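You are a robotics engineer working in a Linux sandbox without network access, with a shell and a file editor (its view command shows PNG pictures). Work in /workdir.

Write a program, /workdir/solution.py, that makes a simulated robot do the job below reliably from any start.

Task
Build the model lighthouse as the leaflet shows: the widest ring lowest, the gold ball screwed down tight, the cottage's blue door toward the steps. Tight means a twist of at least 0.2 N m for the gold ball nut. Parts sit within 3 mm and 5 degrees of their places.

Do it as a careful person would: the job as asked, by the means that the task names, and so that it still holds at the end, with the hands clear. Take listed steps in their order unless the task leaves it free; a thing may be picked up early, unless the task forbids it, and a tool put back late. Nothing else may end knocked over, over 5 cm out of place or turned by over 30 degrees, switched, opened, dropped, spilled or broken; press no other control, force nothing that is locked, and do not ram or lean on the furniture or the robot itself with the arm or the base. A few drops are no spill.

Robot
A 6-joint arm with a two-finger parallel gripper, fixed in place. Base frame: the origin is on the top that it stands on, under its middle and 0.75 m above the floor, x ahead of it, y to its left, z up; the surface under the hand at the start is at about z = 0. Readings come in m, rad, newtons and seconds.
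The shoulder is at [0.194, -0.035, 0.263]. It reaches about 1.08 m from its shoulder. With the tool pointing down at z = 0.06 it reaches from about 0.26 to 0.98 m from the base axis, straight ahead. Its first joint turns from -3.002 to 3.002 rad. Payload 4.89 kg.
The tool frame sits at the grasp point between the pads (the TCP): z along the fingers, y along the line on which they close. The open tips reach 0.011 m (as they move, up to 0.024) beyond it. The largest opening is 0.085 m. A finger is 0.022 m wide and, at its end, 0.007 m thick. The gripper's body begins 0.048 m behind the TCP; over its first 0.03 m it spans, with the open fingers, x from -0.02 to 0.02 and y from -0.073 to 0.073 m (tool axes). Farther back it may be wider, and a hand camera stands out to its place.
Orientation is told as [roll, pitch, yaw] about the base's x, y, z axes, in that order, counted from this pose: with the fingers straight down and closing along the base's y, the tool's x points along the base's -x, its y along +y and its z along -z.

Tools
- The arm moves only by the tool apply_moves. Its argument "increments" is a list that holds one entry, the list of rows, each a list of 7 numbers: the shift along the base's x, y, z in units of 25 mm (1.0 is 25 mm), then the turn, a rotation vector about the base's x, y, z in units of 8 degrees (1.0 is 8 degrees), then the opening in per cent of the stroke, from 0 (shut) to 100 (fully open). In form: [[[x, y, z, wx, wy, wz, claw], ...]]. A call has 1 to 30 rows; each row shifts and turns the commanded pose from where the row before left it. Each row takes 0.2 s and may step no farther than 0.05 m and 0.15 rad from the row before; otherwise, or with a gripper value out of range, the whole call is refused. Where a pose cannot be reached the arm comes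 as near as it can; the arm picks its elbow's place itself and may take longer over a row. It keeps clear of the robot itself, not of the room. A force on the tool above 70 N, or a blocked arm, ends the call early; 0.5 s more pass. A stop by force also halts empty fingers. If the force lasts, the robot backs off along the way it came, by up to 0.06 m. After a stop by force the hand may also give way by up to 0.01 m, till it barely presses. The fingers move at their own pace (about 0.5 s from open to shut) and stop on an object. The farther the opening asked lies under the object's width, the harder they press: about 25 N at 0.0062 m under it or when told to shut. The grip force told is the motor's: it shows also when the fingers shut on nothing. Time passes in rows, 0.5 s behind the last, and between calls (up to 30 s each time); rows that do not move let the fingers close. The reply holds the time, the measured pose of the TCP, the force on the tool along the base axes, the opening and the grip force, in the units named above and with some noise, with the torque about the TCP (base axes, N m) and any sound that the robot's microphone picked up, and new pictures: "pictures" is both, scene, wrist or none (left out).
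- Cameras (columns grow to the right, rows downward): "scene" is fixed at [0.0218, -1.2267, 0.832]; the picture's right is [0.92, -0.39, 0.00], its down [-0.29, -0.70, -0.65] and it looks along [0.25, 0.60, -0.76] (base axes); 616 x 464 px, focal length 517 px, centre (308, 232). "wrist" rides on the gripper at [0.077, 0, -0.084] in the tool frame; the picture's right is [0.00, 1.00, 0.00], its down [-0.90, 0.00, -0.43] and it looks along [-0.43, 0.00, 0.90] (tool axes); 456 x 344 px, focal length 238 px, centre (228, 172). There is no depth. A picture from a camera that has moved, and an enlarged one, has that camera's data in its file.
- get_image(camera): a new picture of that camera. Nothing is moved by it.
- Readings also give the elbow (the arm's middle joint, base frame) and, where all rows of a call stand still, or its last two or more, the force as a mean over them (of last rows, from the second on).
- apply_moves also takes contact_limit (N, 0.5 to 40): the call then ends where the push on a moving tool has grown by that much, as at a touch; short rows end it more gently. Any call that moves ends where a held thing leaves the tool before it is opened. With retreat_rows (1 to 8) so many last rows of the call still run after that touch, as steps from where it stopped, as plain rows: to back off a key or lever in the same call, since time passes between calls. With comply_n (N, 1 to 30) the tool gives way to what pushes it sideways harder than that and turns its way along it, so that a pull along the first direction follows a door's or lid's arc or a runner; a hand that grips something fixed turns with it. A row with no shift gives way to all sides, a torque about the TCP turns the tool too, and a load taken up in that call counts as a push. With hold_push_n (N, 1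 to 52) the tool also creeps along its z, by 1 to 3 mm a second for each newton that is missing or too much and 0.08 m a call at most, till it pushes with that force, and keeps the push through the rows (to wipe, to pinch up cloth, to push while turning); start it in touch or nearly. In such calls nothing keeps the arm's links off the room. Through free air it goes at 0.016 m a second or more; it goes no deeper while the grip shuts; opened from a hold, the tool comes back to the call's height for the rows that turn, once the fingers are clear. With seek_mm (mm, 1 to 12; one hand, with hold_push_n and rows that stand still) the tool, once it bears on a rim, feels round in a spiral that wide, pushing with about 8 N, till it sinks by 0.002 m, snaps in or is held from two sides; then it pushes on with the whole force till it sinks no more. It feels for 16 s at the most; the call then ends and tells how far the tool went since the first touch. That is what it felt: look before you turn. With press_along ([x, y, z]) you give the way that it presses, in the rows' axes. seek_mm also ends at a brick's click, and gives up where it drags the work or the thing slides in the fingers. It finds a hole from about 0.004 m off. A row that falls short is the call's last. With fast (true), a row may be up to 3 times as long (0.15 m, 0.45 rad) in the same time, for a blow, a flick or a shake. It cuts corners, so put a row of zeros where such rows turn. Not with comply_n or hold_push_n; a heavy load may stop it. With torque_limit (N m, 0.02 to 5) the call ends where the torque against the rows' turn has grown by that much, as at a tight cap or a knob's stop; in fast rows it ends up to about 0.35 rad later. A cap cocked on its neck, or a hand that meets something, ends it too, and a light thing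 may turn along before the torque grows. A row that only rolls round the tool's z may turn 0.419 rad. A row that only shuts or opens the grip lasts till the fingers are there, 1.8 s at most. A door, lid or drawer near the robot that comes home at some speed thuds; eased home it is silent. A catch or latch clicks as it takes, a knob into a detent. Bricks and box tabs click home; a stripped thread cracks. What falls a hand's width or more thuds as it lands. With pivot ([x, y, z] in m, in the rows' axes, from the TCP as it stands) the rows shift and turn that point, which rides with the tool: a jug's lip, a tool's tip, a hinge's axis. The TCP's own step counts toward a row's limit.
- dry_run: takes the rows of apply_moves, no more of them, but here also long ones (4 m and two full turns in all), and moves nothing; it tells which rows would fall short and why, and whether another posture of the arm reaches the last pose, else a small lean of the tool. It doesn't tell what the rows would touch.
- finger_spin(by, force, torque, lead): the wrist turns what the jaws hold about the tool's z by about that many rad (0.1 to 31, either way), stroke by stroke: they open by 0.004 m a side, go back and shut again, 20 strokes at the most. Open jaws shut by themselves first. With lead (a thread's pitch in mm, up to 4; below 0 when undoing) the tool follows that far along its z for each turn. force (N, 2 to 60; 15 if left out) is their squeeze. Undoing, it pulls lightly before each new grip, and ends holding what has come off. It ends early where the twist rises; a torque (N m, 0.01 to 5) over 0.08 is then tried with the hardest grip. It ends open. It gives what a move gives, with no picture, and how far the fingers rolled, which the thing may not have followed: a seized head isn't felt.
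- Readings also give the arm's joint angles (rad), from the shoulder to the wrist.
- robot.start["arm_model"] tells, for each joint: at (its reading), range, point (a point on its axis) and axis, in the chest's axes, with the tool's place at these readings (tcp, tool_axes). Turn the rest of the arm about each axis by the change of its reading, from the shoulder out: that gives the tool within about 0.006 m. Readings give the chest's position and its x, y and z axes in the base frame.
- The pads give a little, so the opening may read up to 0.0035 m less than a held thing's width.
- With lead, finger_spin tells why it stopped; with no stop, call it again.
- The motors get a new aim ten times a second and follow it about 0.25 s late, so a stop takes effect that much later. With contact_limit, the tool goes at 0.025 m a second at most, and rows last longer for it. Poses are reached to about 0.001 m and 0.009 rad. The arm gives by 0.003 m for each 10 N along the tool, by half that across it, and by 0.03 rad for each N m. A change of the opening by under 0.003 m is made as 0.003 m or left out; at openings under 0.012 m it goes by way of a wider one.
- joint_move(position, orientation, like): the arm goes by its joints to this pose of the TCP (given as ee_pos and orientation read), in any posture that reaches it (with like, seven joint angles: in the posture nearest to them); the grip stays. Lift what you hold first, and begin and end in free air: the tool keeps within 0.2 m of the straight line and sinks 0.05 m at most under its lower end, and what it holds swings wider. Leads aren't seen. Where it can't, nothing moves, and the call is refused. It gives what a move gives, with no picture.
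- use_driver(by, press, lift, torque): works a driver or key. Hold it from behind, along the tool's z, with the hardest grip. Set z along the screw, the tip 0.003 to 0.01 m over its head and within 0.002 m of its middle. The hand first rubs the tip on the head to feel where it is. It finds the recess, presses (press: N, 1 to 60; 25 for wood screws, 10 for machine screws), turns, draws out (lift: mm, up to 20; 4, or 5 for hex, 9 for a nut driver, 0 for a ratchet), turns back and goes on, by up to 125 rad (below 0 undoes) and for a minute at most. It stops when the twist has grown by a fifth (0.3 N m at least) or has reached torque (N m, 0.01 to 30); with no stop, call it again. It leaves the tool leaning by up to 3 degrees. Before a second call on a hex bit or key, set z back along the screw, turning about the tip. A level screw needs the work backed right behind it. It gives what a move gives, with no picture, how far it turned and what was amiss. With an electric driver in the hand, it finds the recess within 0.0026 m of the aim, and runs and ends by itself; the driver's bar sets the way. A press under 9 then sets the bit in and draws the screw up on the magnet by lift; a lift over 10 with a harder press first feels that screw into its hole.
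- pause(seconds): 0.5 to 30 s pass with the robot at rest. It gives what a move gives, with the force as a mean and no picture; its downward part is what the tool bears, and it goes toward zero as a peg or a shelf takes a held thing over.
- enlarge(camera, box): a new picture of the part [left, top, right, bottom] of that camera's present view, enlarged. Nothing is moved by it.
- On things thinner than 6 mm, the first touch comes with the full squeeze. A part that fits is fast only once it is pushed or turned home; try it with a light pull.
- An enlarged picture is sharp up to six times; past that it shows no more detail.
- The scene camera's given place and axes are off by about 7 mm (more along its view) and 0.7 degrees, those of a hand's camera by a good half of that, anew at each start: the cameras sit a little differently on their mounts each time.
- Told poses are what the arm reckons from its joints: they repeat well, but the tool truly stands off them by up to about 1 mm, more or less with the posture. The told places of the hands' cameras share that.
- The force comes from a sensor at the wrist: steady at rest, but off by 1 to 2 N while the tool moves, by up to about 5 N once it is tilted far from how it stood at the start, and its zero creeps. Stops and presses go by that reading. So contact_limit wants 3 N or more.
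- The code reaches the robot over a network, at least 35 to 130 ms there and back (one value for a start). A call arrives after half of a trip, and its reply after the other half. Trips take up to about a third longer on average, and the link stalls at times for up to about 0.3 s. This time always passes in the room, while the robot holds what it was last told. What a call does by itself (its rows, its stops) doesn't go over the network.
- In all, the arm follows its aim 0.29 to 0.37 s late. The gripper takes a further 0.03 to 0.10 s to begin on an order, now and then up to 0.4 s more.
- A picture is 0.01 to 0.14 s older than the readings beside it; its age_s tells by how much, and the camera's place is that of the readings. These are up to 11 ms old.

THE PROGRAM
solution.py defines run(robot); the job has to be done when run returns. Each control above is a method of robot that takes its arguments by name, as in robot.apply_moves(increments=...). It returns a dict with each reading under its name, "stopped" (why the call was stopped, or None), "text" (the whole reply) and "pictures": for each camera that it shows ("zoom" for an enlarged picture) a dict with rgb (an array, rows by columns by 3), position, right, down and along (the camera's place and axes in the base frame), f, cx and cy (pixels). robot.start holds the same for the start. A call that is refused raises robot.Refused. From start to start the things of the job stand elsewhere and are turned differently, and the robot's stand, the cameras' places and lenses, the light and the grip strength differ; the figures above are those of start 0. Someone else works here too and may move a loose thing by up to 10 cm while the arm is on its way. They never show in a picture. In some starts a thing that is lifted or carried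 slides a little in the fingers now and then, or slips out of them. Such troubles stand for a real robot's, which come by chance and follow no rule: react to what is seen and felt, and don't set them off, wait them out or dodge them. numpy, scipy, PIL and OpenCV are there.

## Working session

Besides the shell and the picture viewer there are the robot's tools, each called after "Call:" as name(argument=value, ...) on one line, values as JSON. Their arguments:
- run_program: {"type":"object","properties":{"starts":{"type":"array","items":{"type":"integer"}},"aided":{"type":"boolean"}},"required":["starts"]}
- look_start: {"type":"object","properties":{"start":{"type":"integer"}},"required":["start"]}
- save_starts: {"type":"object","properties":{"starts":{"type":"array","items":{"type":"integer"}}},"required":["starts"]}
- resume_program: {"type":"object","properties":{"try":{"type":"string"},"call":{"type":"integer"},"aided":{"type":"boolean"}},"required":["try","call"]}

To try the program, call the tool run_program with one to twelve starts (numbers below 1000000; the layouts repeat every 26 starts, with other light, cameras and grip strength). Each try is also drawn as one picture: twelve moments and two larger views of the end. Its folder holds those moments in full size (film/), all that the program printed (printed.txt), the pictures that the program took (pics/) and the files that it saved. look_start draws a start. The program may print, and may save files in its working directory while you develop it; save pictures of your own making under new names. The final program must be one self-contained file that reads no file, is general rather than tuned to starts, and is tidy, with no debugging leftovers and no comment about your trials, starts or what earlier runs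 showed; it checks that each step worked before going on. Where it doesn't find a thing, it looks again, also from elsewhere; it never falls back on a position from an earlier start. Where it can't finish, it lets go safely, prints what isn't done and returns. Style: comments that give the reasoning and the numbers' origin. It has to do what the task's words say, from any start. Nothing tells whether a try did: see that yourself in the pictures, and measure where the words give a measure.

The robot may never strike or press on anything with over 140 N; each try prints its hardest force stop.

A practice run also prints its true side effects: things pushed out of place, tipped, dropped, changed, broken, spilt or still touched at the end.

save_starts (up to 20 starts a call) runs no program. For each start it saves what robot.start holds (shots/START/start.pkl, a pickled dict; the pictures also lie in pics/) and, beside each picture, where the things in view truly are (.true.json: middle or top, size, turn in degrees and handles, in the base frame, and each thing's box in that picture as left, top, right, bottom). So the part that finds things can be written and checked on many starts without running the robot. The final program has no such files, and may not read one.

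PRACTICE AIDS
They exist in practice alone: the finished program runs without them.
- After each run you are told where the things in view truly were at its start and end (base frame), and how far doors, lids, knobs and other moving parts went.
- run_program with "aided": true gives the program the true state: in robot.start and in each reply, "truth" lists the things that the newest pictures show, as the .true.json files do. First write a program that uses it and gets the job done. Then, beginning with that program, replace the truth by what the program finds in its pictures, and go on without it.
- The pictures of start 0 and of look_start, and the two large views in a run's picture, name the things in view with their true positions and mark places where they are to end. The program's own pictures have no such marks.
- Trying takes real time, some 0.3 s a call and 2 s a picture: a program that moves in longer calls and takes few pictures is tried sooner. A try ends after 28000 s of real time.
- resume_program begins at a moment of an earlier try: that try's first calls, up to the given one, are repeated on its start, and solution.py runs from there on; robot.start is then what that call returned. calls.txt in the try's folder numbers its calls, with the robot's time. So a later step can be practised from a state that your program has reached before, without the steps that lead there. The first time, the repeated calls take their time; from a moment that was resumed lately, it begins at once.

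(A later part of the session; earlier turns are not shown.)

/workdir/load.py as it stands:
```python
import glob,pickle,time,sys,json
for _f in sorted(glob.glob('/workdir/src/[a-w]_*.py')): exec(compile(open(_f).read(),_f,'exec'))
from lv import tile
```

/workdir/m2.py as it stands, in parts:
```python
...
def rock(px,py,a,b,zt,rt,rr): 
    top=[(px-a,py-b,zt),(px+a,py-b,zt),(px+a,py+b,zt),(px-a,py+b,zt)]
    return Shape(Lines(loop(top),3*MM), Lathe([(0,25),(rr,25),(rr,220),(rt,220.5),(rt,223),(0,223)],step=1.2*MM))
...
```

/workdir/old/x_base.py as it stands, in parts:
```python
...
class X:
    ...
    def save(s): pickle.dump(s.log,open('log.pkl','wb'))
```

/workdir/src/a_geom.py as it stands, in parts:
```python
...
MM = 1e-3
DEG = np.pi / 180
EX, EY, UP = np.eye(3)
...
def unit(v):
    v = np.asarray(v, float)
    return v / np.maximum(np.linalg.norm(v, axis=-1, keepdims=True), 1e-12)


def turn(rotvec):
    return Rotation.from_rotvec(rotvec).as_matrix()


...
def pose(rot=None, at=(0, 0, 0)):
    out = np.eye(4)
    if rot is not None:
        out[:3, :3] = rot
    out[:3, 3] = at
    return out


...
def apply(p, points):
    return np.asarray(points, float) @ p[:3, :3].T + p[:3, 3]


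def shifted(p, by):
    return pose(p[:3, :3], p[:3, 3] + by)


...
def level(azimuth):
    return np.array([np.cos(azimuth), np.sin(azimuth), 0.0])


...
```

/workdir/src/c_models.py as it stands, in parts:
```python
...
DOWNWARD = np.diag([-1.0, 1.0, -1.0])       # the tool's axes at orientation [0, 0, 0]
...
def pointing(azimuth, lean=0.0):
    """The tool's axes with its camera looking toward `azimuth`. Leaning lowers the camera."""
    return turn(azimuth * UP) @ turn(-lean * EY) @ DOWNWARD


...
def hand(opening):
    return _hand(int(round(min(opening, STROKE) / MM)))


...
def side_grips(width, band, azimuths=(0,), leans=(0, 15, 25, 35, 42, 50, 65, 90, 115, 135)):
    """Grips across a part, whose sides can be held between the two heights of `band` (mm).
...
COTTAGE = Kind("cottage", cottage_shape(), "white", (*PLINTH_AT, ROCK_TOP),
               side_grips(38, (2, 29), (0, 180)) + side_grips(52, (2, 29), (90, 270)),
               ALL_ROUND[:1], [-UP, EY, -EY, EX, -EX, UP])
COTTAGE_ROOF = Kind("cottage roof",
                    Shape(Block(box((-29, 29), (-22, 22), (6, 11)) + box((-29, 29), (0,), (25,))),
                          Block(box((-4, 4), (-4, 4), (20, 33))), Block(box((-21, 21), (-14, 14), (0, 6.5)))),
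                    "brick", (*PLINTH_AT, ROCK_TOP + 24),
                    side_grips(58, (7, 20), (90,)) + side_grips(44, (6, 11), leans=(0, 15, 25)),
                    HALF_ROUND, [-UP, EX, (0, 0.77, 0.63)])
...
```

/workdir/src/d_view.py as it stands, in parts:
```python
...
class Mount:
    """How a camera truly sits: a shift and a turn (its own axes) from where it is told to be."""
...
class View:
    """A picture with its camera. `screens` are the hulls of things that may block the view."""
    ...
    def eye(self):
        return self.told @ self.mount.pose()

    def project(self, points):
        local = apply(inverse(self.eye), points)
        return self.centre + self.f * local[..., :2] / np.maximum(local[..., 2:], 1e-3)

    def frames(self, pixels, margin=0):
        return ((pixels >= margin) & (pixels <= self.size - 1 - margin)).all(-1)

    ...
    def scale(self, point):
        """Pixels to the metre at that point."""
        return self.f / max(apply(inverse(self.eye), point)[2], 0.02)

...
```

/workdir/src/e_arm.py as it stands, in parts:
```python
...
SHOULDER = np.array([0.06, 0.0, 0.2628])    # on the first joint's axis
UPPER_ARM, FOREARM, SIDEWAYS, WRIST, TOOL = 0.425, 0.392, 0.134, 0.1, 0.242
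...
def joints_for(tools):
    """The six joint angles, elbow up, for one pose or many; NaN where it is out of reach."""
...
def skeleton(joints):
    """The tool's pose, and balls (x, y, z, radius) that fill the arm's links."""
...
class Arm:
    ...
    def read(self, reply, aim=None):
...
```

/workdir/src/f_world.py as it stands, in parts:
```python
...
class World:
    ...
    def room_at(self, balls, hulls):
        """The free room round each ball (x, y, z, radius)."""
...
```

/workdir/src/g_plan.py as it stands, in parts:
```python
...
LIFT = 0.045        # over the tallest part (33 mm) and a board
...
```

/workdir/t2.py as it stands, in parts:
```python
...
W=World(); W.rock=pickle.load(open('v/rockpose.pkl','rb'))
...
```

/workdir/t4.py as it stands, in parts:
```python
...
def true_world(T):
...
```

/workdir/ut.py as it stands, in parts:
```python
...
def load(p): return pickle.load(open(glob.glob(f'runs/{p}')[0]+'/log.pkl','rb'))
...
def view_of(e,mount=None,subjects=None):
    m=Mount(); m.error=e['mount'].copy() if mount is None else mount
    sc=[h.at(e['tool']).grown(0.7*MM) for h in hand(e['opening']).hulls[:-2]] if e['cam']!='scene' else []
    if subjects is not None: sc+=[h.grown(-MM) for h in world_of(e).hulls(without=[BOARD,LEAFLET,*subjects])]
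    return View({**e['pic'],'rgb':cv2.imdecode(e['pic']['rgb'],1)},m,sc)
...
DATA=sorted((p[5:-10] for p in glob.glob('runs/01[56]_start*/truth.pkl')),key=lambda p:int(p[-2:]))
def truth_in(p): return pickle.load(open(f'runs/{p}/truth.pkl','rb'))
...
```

View /workdir/runs/017_start79/film.png

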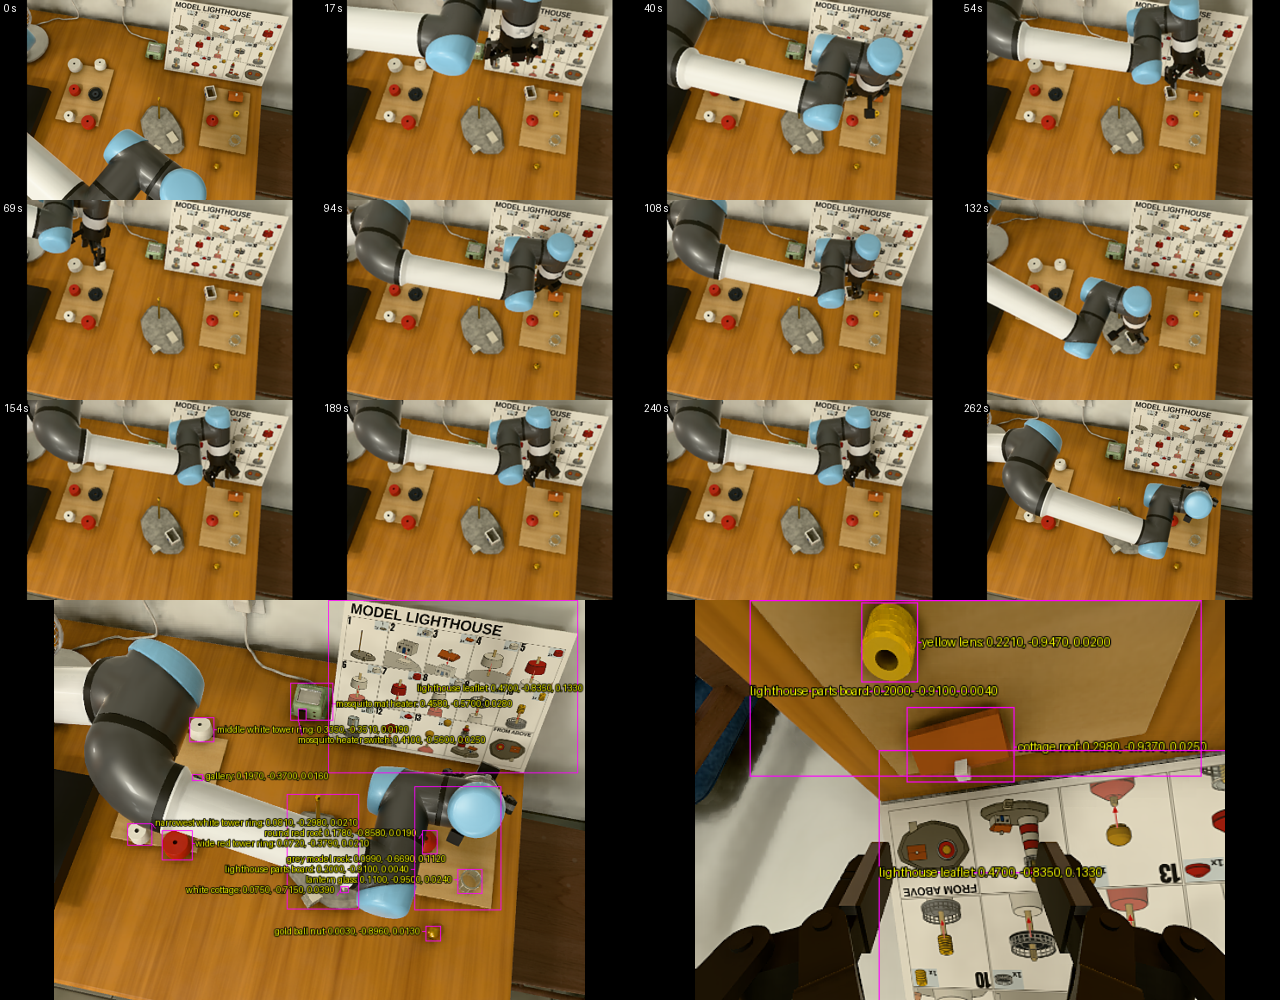

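```bash
cd /workdir && python3 -c "
import pickle,glob
L=pickle.load(open('runs/017_start79/log.pkl','rb'))
for j in L['start']['arm_model']['joints'] if isinstance(L['start']['arm_model'],dict) and 'joints' in L['start']['arm_model'] else [L['start']['arm_model']]: print(j)
" ; cat > t5.py <<'EOF'
exec(open('t4.py').read().split("if __name__")[0])
for p in DATA:
    if int(p[-2:])%26 not in (1,12,21): continue
    T=truth_in(p); W=true_world(T); k=COTTAGE_ROOF; del W.loose[COTTAGE]; W.built=[COTTAGE]
    print(p,'rod',W.rock[:3,3])
    hulls=W.hulls(without=[k]); names=['stand','b','b']+[q.name for q in W.loose if q is not k]+['cot','rock','pl','st','rod','leaflet']
    for width,az,leans in ((58,90,(0,5,10,15,25,35)),(44,0,(0,5,10,15,20,25,35))):
      for lean in np.unique(np.r_[leans,np.negative(leans)]):
        gs=side_grips(width,(7,20) if width==58 else (6,11),(az,),(lean,)); gs=[g for g in gs if np.allclose(g.tool[:3,:3],turn(az*DEG*UP)@pointing(0,lean*DEG))]
        if not gs: continue
        g=min(gs,key=lambda g:g.flaw)
        for i,t in enumerate(W.loose[k]@k.alike@g.tool):
            j=joints_for(t); j2=joints_for(shifted(t,LIFT*UP))
            if np.isnan(j).any(): continue
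            fine=hand(g.width+5*MM).fine; H=np.c_[apply(t,fine[:,:3]),fine[:,3]]; A_=skeleton(j)[1]
            print('  ',width,lean,i,'elbow %.2f %.2f roll %.2f'%(j[2],j2[2],j[5]),[(w,n,round(r*1e3)) for w,B in (('hand',H),('arm',A_)) for n,h in zip(names,hulls) for r in [W.room_at(B,[h]).min()] if r<(0.002 if w=='hand' else 0.012) and n!='stand'][:4])
EOF
OMP_NUM_THREADS=1 timeout 550 python3 t5.py
```

```text
{'at': [-2.03104, 0.7477, 0.0, 0.91141, 1.65963, 1.57097, -2.03139], 'range': [[-2.96706, 2.96706], [-1.65806, 1.95477], [0.0, 0.0], [0.03491, 2.86234], [-1.15192, 4.76475], [-2.96706, 2.96706], [-3.05433, 3.05433]], 'point': [[0.06, 0.0, 0.0], [0.1836, -0.0613, 0.0], [0.1836, -0.0613, 0.0], [-0.0621, -0.262, 0.3117], [-0.2355, -0.6119, 0.2771], [-0.1217, -0.6683, 0.2771], [-0.1662, -0.7579, 0.1771]], 'axis': [[0.0, 0.0, 1.0], [0.8959, -0.4442, 0.0], [0.0, 0.0, 0.0], [0.8959, -0.4442, 0.0], [-0.8959, 0.4442, 0.0], [0.4442, 0.8959, -0.0005], [-0.0004, -0.0003, -1.0]], 'slides': [False, False, False, False, False, False, False], 'tcp': [-0.1662, -0.7579, 0.0351], 'tool_axes': [[-1.0, -0.0004, 0.0004], [-0.0004, 1.0, -0.0003], [-0.0004, -0.0003, -1.0]]}
015_start53 rod [ 0.143 -0.65   0.   ]
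   44 -35 1 elbow 0.92 0.94 roll -3.10 [('hand', 'b', 1), ('hand', 'b', -3), ('hand', 'widest white ring', 1), ('hand', 'wide red ring', 1)]
   44 -25 1 elbow 0.76 0.78 roll -3.10 [('hand', 'b', -4), ('arm', 'rod', -19)]
   44 -20 1 elbow 0.65 0.65 roll -3.10 [('hand', 'b', -3), ('arm', 'rod', -9)]
   44 -15 1 elbow 0.48 0.48 roll -3.10 [('hand', 'b', -2), ('arm', 'rod', 2)]
   44 -10 1 elbow 0.19 0.17 roll -3.10 [('hand', 'b', -1), ('arm', 'rod', -6)]
   44 10 0 elbow 0.19 0.17 roll 0.04 [('hand', 'b', -1), ('arm', 'rod', -6)]
   44 15 0 elbow 0.48 0.48 roll 0.04 [('hand', 'b', -2), ('arm', 'rod', 2)]
   44 20 0 elbow 0.65 0.65 roll 0.04 [('hand', 'b', -3), ('arm', 'rod', -9)]
   44 25 0 elbow 0.76 0.78 roll 0.04 [('hand', 'b', -4), ('arm', 'rod', -19)]
   44 35 0 elbow 0.92 0.94 roll 0.04 [('hand', 'b', 1), ('hand', 'b', -3), ('hand', 'widest white ring', 1), ('hand', 'wide red ring', 1)]
016_start64 rod [ 0.112 -0.685  0.   ]
   58 -35 0 elbow 0.83 0.86 roll -3.05 [('hand', 'b', -3), ('arm', 'rod', -28)]
   58 -25 0 elbow 0.66 0.68 roll -3.04 [('hand', 'b', -3), ('arm', 'rod', -26)]
   58 -15 0 elbow 0.32 0.33 roll -3.04 [('hand', 'b', -1), ('arm', 'rod', -13)]
   58 15 1 elbow 0.32 0.33 roll 0.10 [('hand', 'b', -1), ('arm', 'rod', -13)]
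   58 25 1 elbow 0.66 0.68 roll 0.10 [('hand', 'b', -3), ('arm', 'rod', -26)]
   58 35 1 elbow 0.83 0.86 roll 0.09 [('hand', 'b', -3), ('arm', 'rod', -28)]
016_start73 rod [ 0.301 -0.627  0.   ]
   44 -35 0 elbow 0.63 0.66 roll -2.80 [('hand', 'b', 1), ('hand', 'b', -3), ('hand', 'widest white ring', 1), ('hand', 'wide red ring', 1)]
   44 -25 0 elbow 0.41 0.44 roll -2.79 [('hand', 'b', -4), ('hand', 'leaflet', -2), ('arm', 'rod', -6)]
   44 -20 0 elbow 0.17 0.20 roll -2.78 [('hand', 'b', -3), ('hand', 'leaflet', -2), ('arm', 'rod', -3)]
   44 20 1 elbow 0.17 0.20 roll 0.36 [('hand', 'b', -3), ('hand', 'leaflet', -2), ('arm', 'rod', -3)]
   44 25 1 elbow 0.41 0.44 roll 0.36 [('hand', 'b', -4), ('hand', 'leaflet', -2), ('arm', 'rod', -6)]
   44 35 1 elbow 0.63 0.66 roll 0.34 [('hand', 'b', 1), ('hand', 'b', -3), ('hand', 'widest white ring', 1), ('hand', 'wide red ring', 1)]
```

```bash
cd /workdir && cat > t6.py <<'EOF'
exec(open('ut.py').read())
from PIL import Image
ims=[]
for p in DATA:
    L=load(p)
    e=[e for e in L['log'] if e['cam']=='scene'][0]; v=view_of(e); v.mount=Mount()
    j=joints_for(e['tool']); pan,lift,elbow,bend,twist,roll=j
    out,side=level(pan),level(pan+np.pi/2); upper,fore=(np.sin(a)*out+np.cos(a)*UP for a in (lift,lift+elbow))
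    knee=SHOULDER+UPPER_ARM*upper; end=knee+FOREARM*fore
    if v.frames(v.project(np.array([knee*.7+end*.3,end])),10).all():
        k=2; im=cv2.resize(v.rgb.astype(np.uint8),None,fx=k,fy=k)
        for c in np.linspace(knee,end,30)+0.007*side:
            n=unit(np.cross(fore,v.eye[:3,3]-c))
            for r,col in ((0.04,(0,255,0)),(0.05,(255,0,0))):
                for s in (-1,1): cv2.circle(im,tuple(((v.project(c+s*r*n)+.5)*k).astype(int).tolist()),2,col,-1)
        for b in skeleton(j)[1][-17:]: cv2.circle(im,tuple(((v.project(b[:3])+.5)*k).astype(int).tolist()),int(b[3]*v.scale(b[:3])*k),(0,0,255),1)
        ims.append(im[:500]); print(p)
    if len(ims)==3: break
Image.fromarray(np.vstack(ims)).save('v/a.png')
EOF
OMP_NUM_THREADS=1 timeout 550 python3 t6.py
```

```text
Traceback (most recent call last):
  File "/workdir/t6.py", line 19, in <module>
    Image.fromarray(np.vstack(ims)).save('v/a.png')
                    ~~~~~~~~~^^^^^
ValueError: need at least one array to concatenate
```

```bash
cd /workdir && sed -i 's/knee\*.7+end\*.3,end\])),10/knee*.4+end*.6,end])),0/; s/^    e=\[e for e in L.*/    v=View(L["start"]["pictures"]["scene"],Mount()); e=dict(tool=pose(Rotation.from_euler("xyz",L["start"]["orientation"]).as_matrix()@DOWNWARD,L["start"]["ee_pos"]))/' t6.py && OMP_NUM_THREADS=1 timeout 550 python3 t6.py
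```

```text
Traceback (most recent call last):
  File "/workdir/t6.py", line 19, in <module>
    Image.fromarray(np.vstack(ims)).save('v/a.png')
                    ~~~~~~~~~^^^^^
ValueError: need at least one array to concatenate
```

View /workdir/v/a.png

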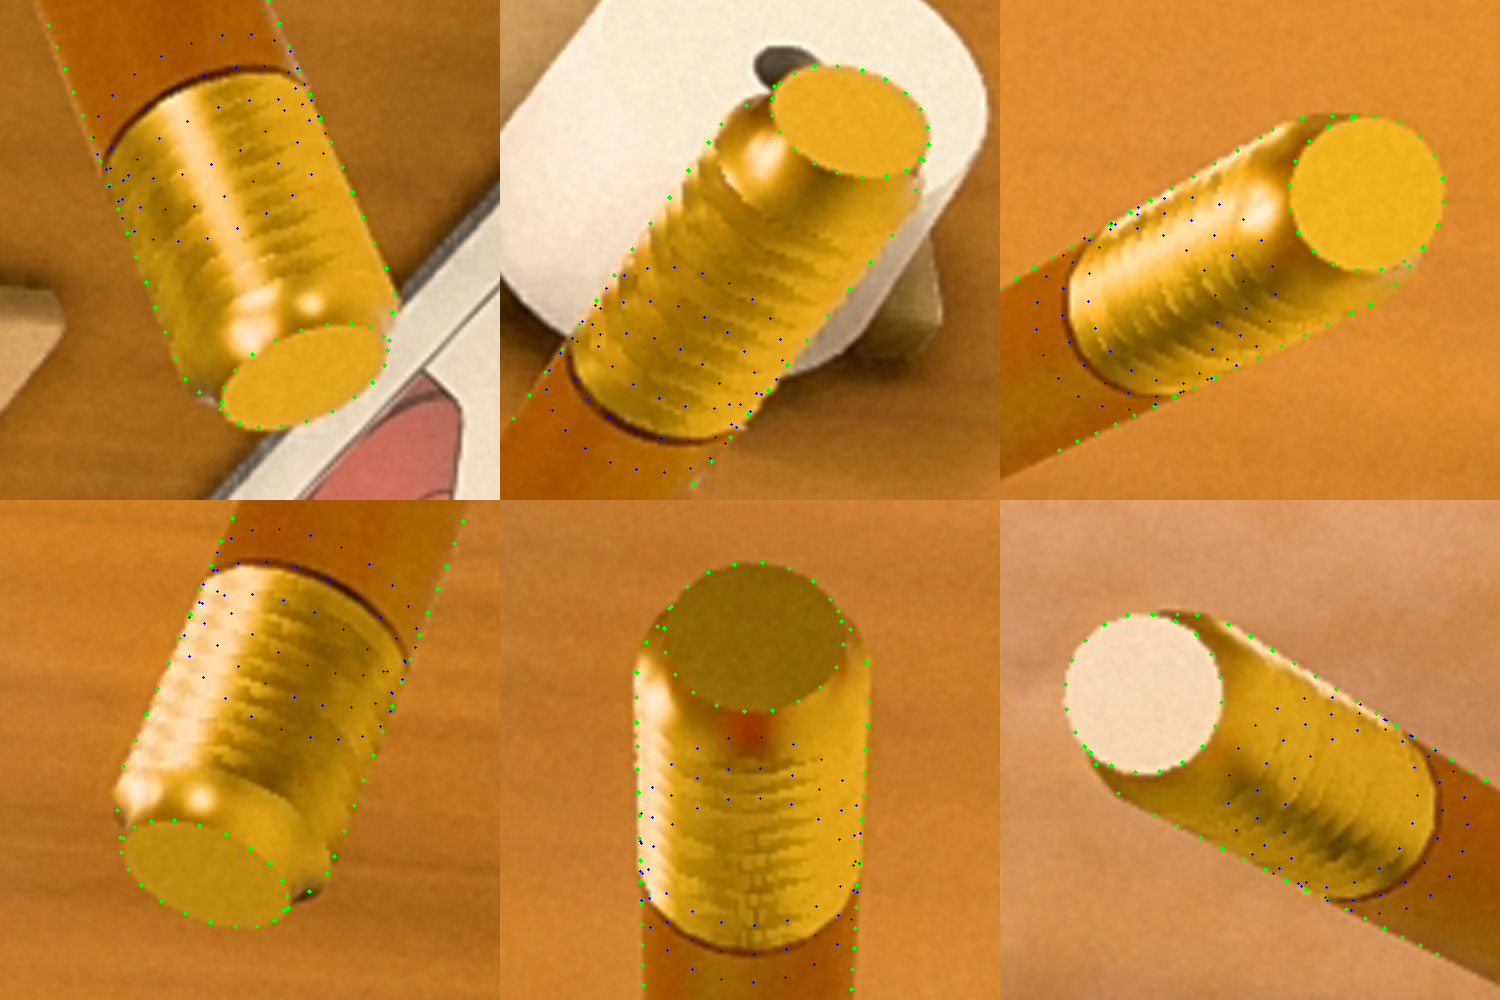

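```bash
cd /workdir && ls runs/017_start79/film/ && cat > t6.py <<'EOF'
exec(open('ut.py').read())
from PIL import Image
L=load('017_start79'); v=View(L["start"]["pictures"]["scene"],Mount())
fs=sorted(glob.glob('runs/017_start79/film/*.png'))
ims=[]
for f,t in ((fs[5],94),(fs[11],262)):
    c=min(L['calls'],key=lambda c:abs(c[3]['time']-t)); r=c[3]; print(f,c[:2],r['time'])
    j=joints_for(pose(Rotation.from_euler("xyz",r["orientation"]).as_matrix()@DOWNWARD,r["ee_pos"])); pan,lift,elbow,bend,twist,roll=j
    out,side=level(pan),level(pan+np.pi/2); upper,fore=(np.sin(a)*out+np.cos(a)*UP for a in (lift,lift+elbow))
    knee=SHOULDER+UPPER_ARM*upper; end=knee+FOREARM*fore
    im=np.array(Image.open(f).convert('RGB')); k=1232/v.size[0]; im=cv2.resize(im,(1232,928))
    for c in np.linspace(knee,end,30)+0.007*side:
        n=unit(np.cross(fore,v.eye[:3,3]-c))
        for r,col in ((0.04,(0,255,0)),(0.05,(255,0,0))):
            for s in (-1,1): cv2.circle(im,tuple(((v.project(c+s*r*n)+.5)*k).astype(int).tolist()),2,col,-1)
    for b in skeleton(j)[1][-17:]: cv2.circle(im,tuple(((v.project(b[:3])+.5)*k).astype(int).tolist()),int(b[3]*v.scale(b[:3])*k),(0,0,255),1)
    ims.append(im[100:760])
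Image.fromarray(np.vstack(ims)).save('v/a.png')
EOF
OMP_NUM_THREADS=1 timeout 550 python3 t6.py
```

```text
00_0s.png
01_17s.png
02_40s.png
03_54s.png
04_69s.png
05_94s.png
06_108s.png
07_132s.png
08_154s.png
09_189s.png
10_240s.png
11_262s.pngTraceback (most recent call last):
  File "/workdir/t6.py", line 7, in <module>
    c=min(L['calls'],key=lambda c:abs(c[3]['time']-t)); r=c[3]; print(f,c[:2],r['time'])
  File "/workdir/t6.py", line 7, in <lambda>
    c=min(L['calls'],key=lambda c:abs(c[3]['time']-t)); r=c[3]; print(f,c[:2],r['time'])
                                      ~~~~^^^^^^^^
KeyError: 'time'
```

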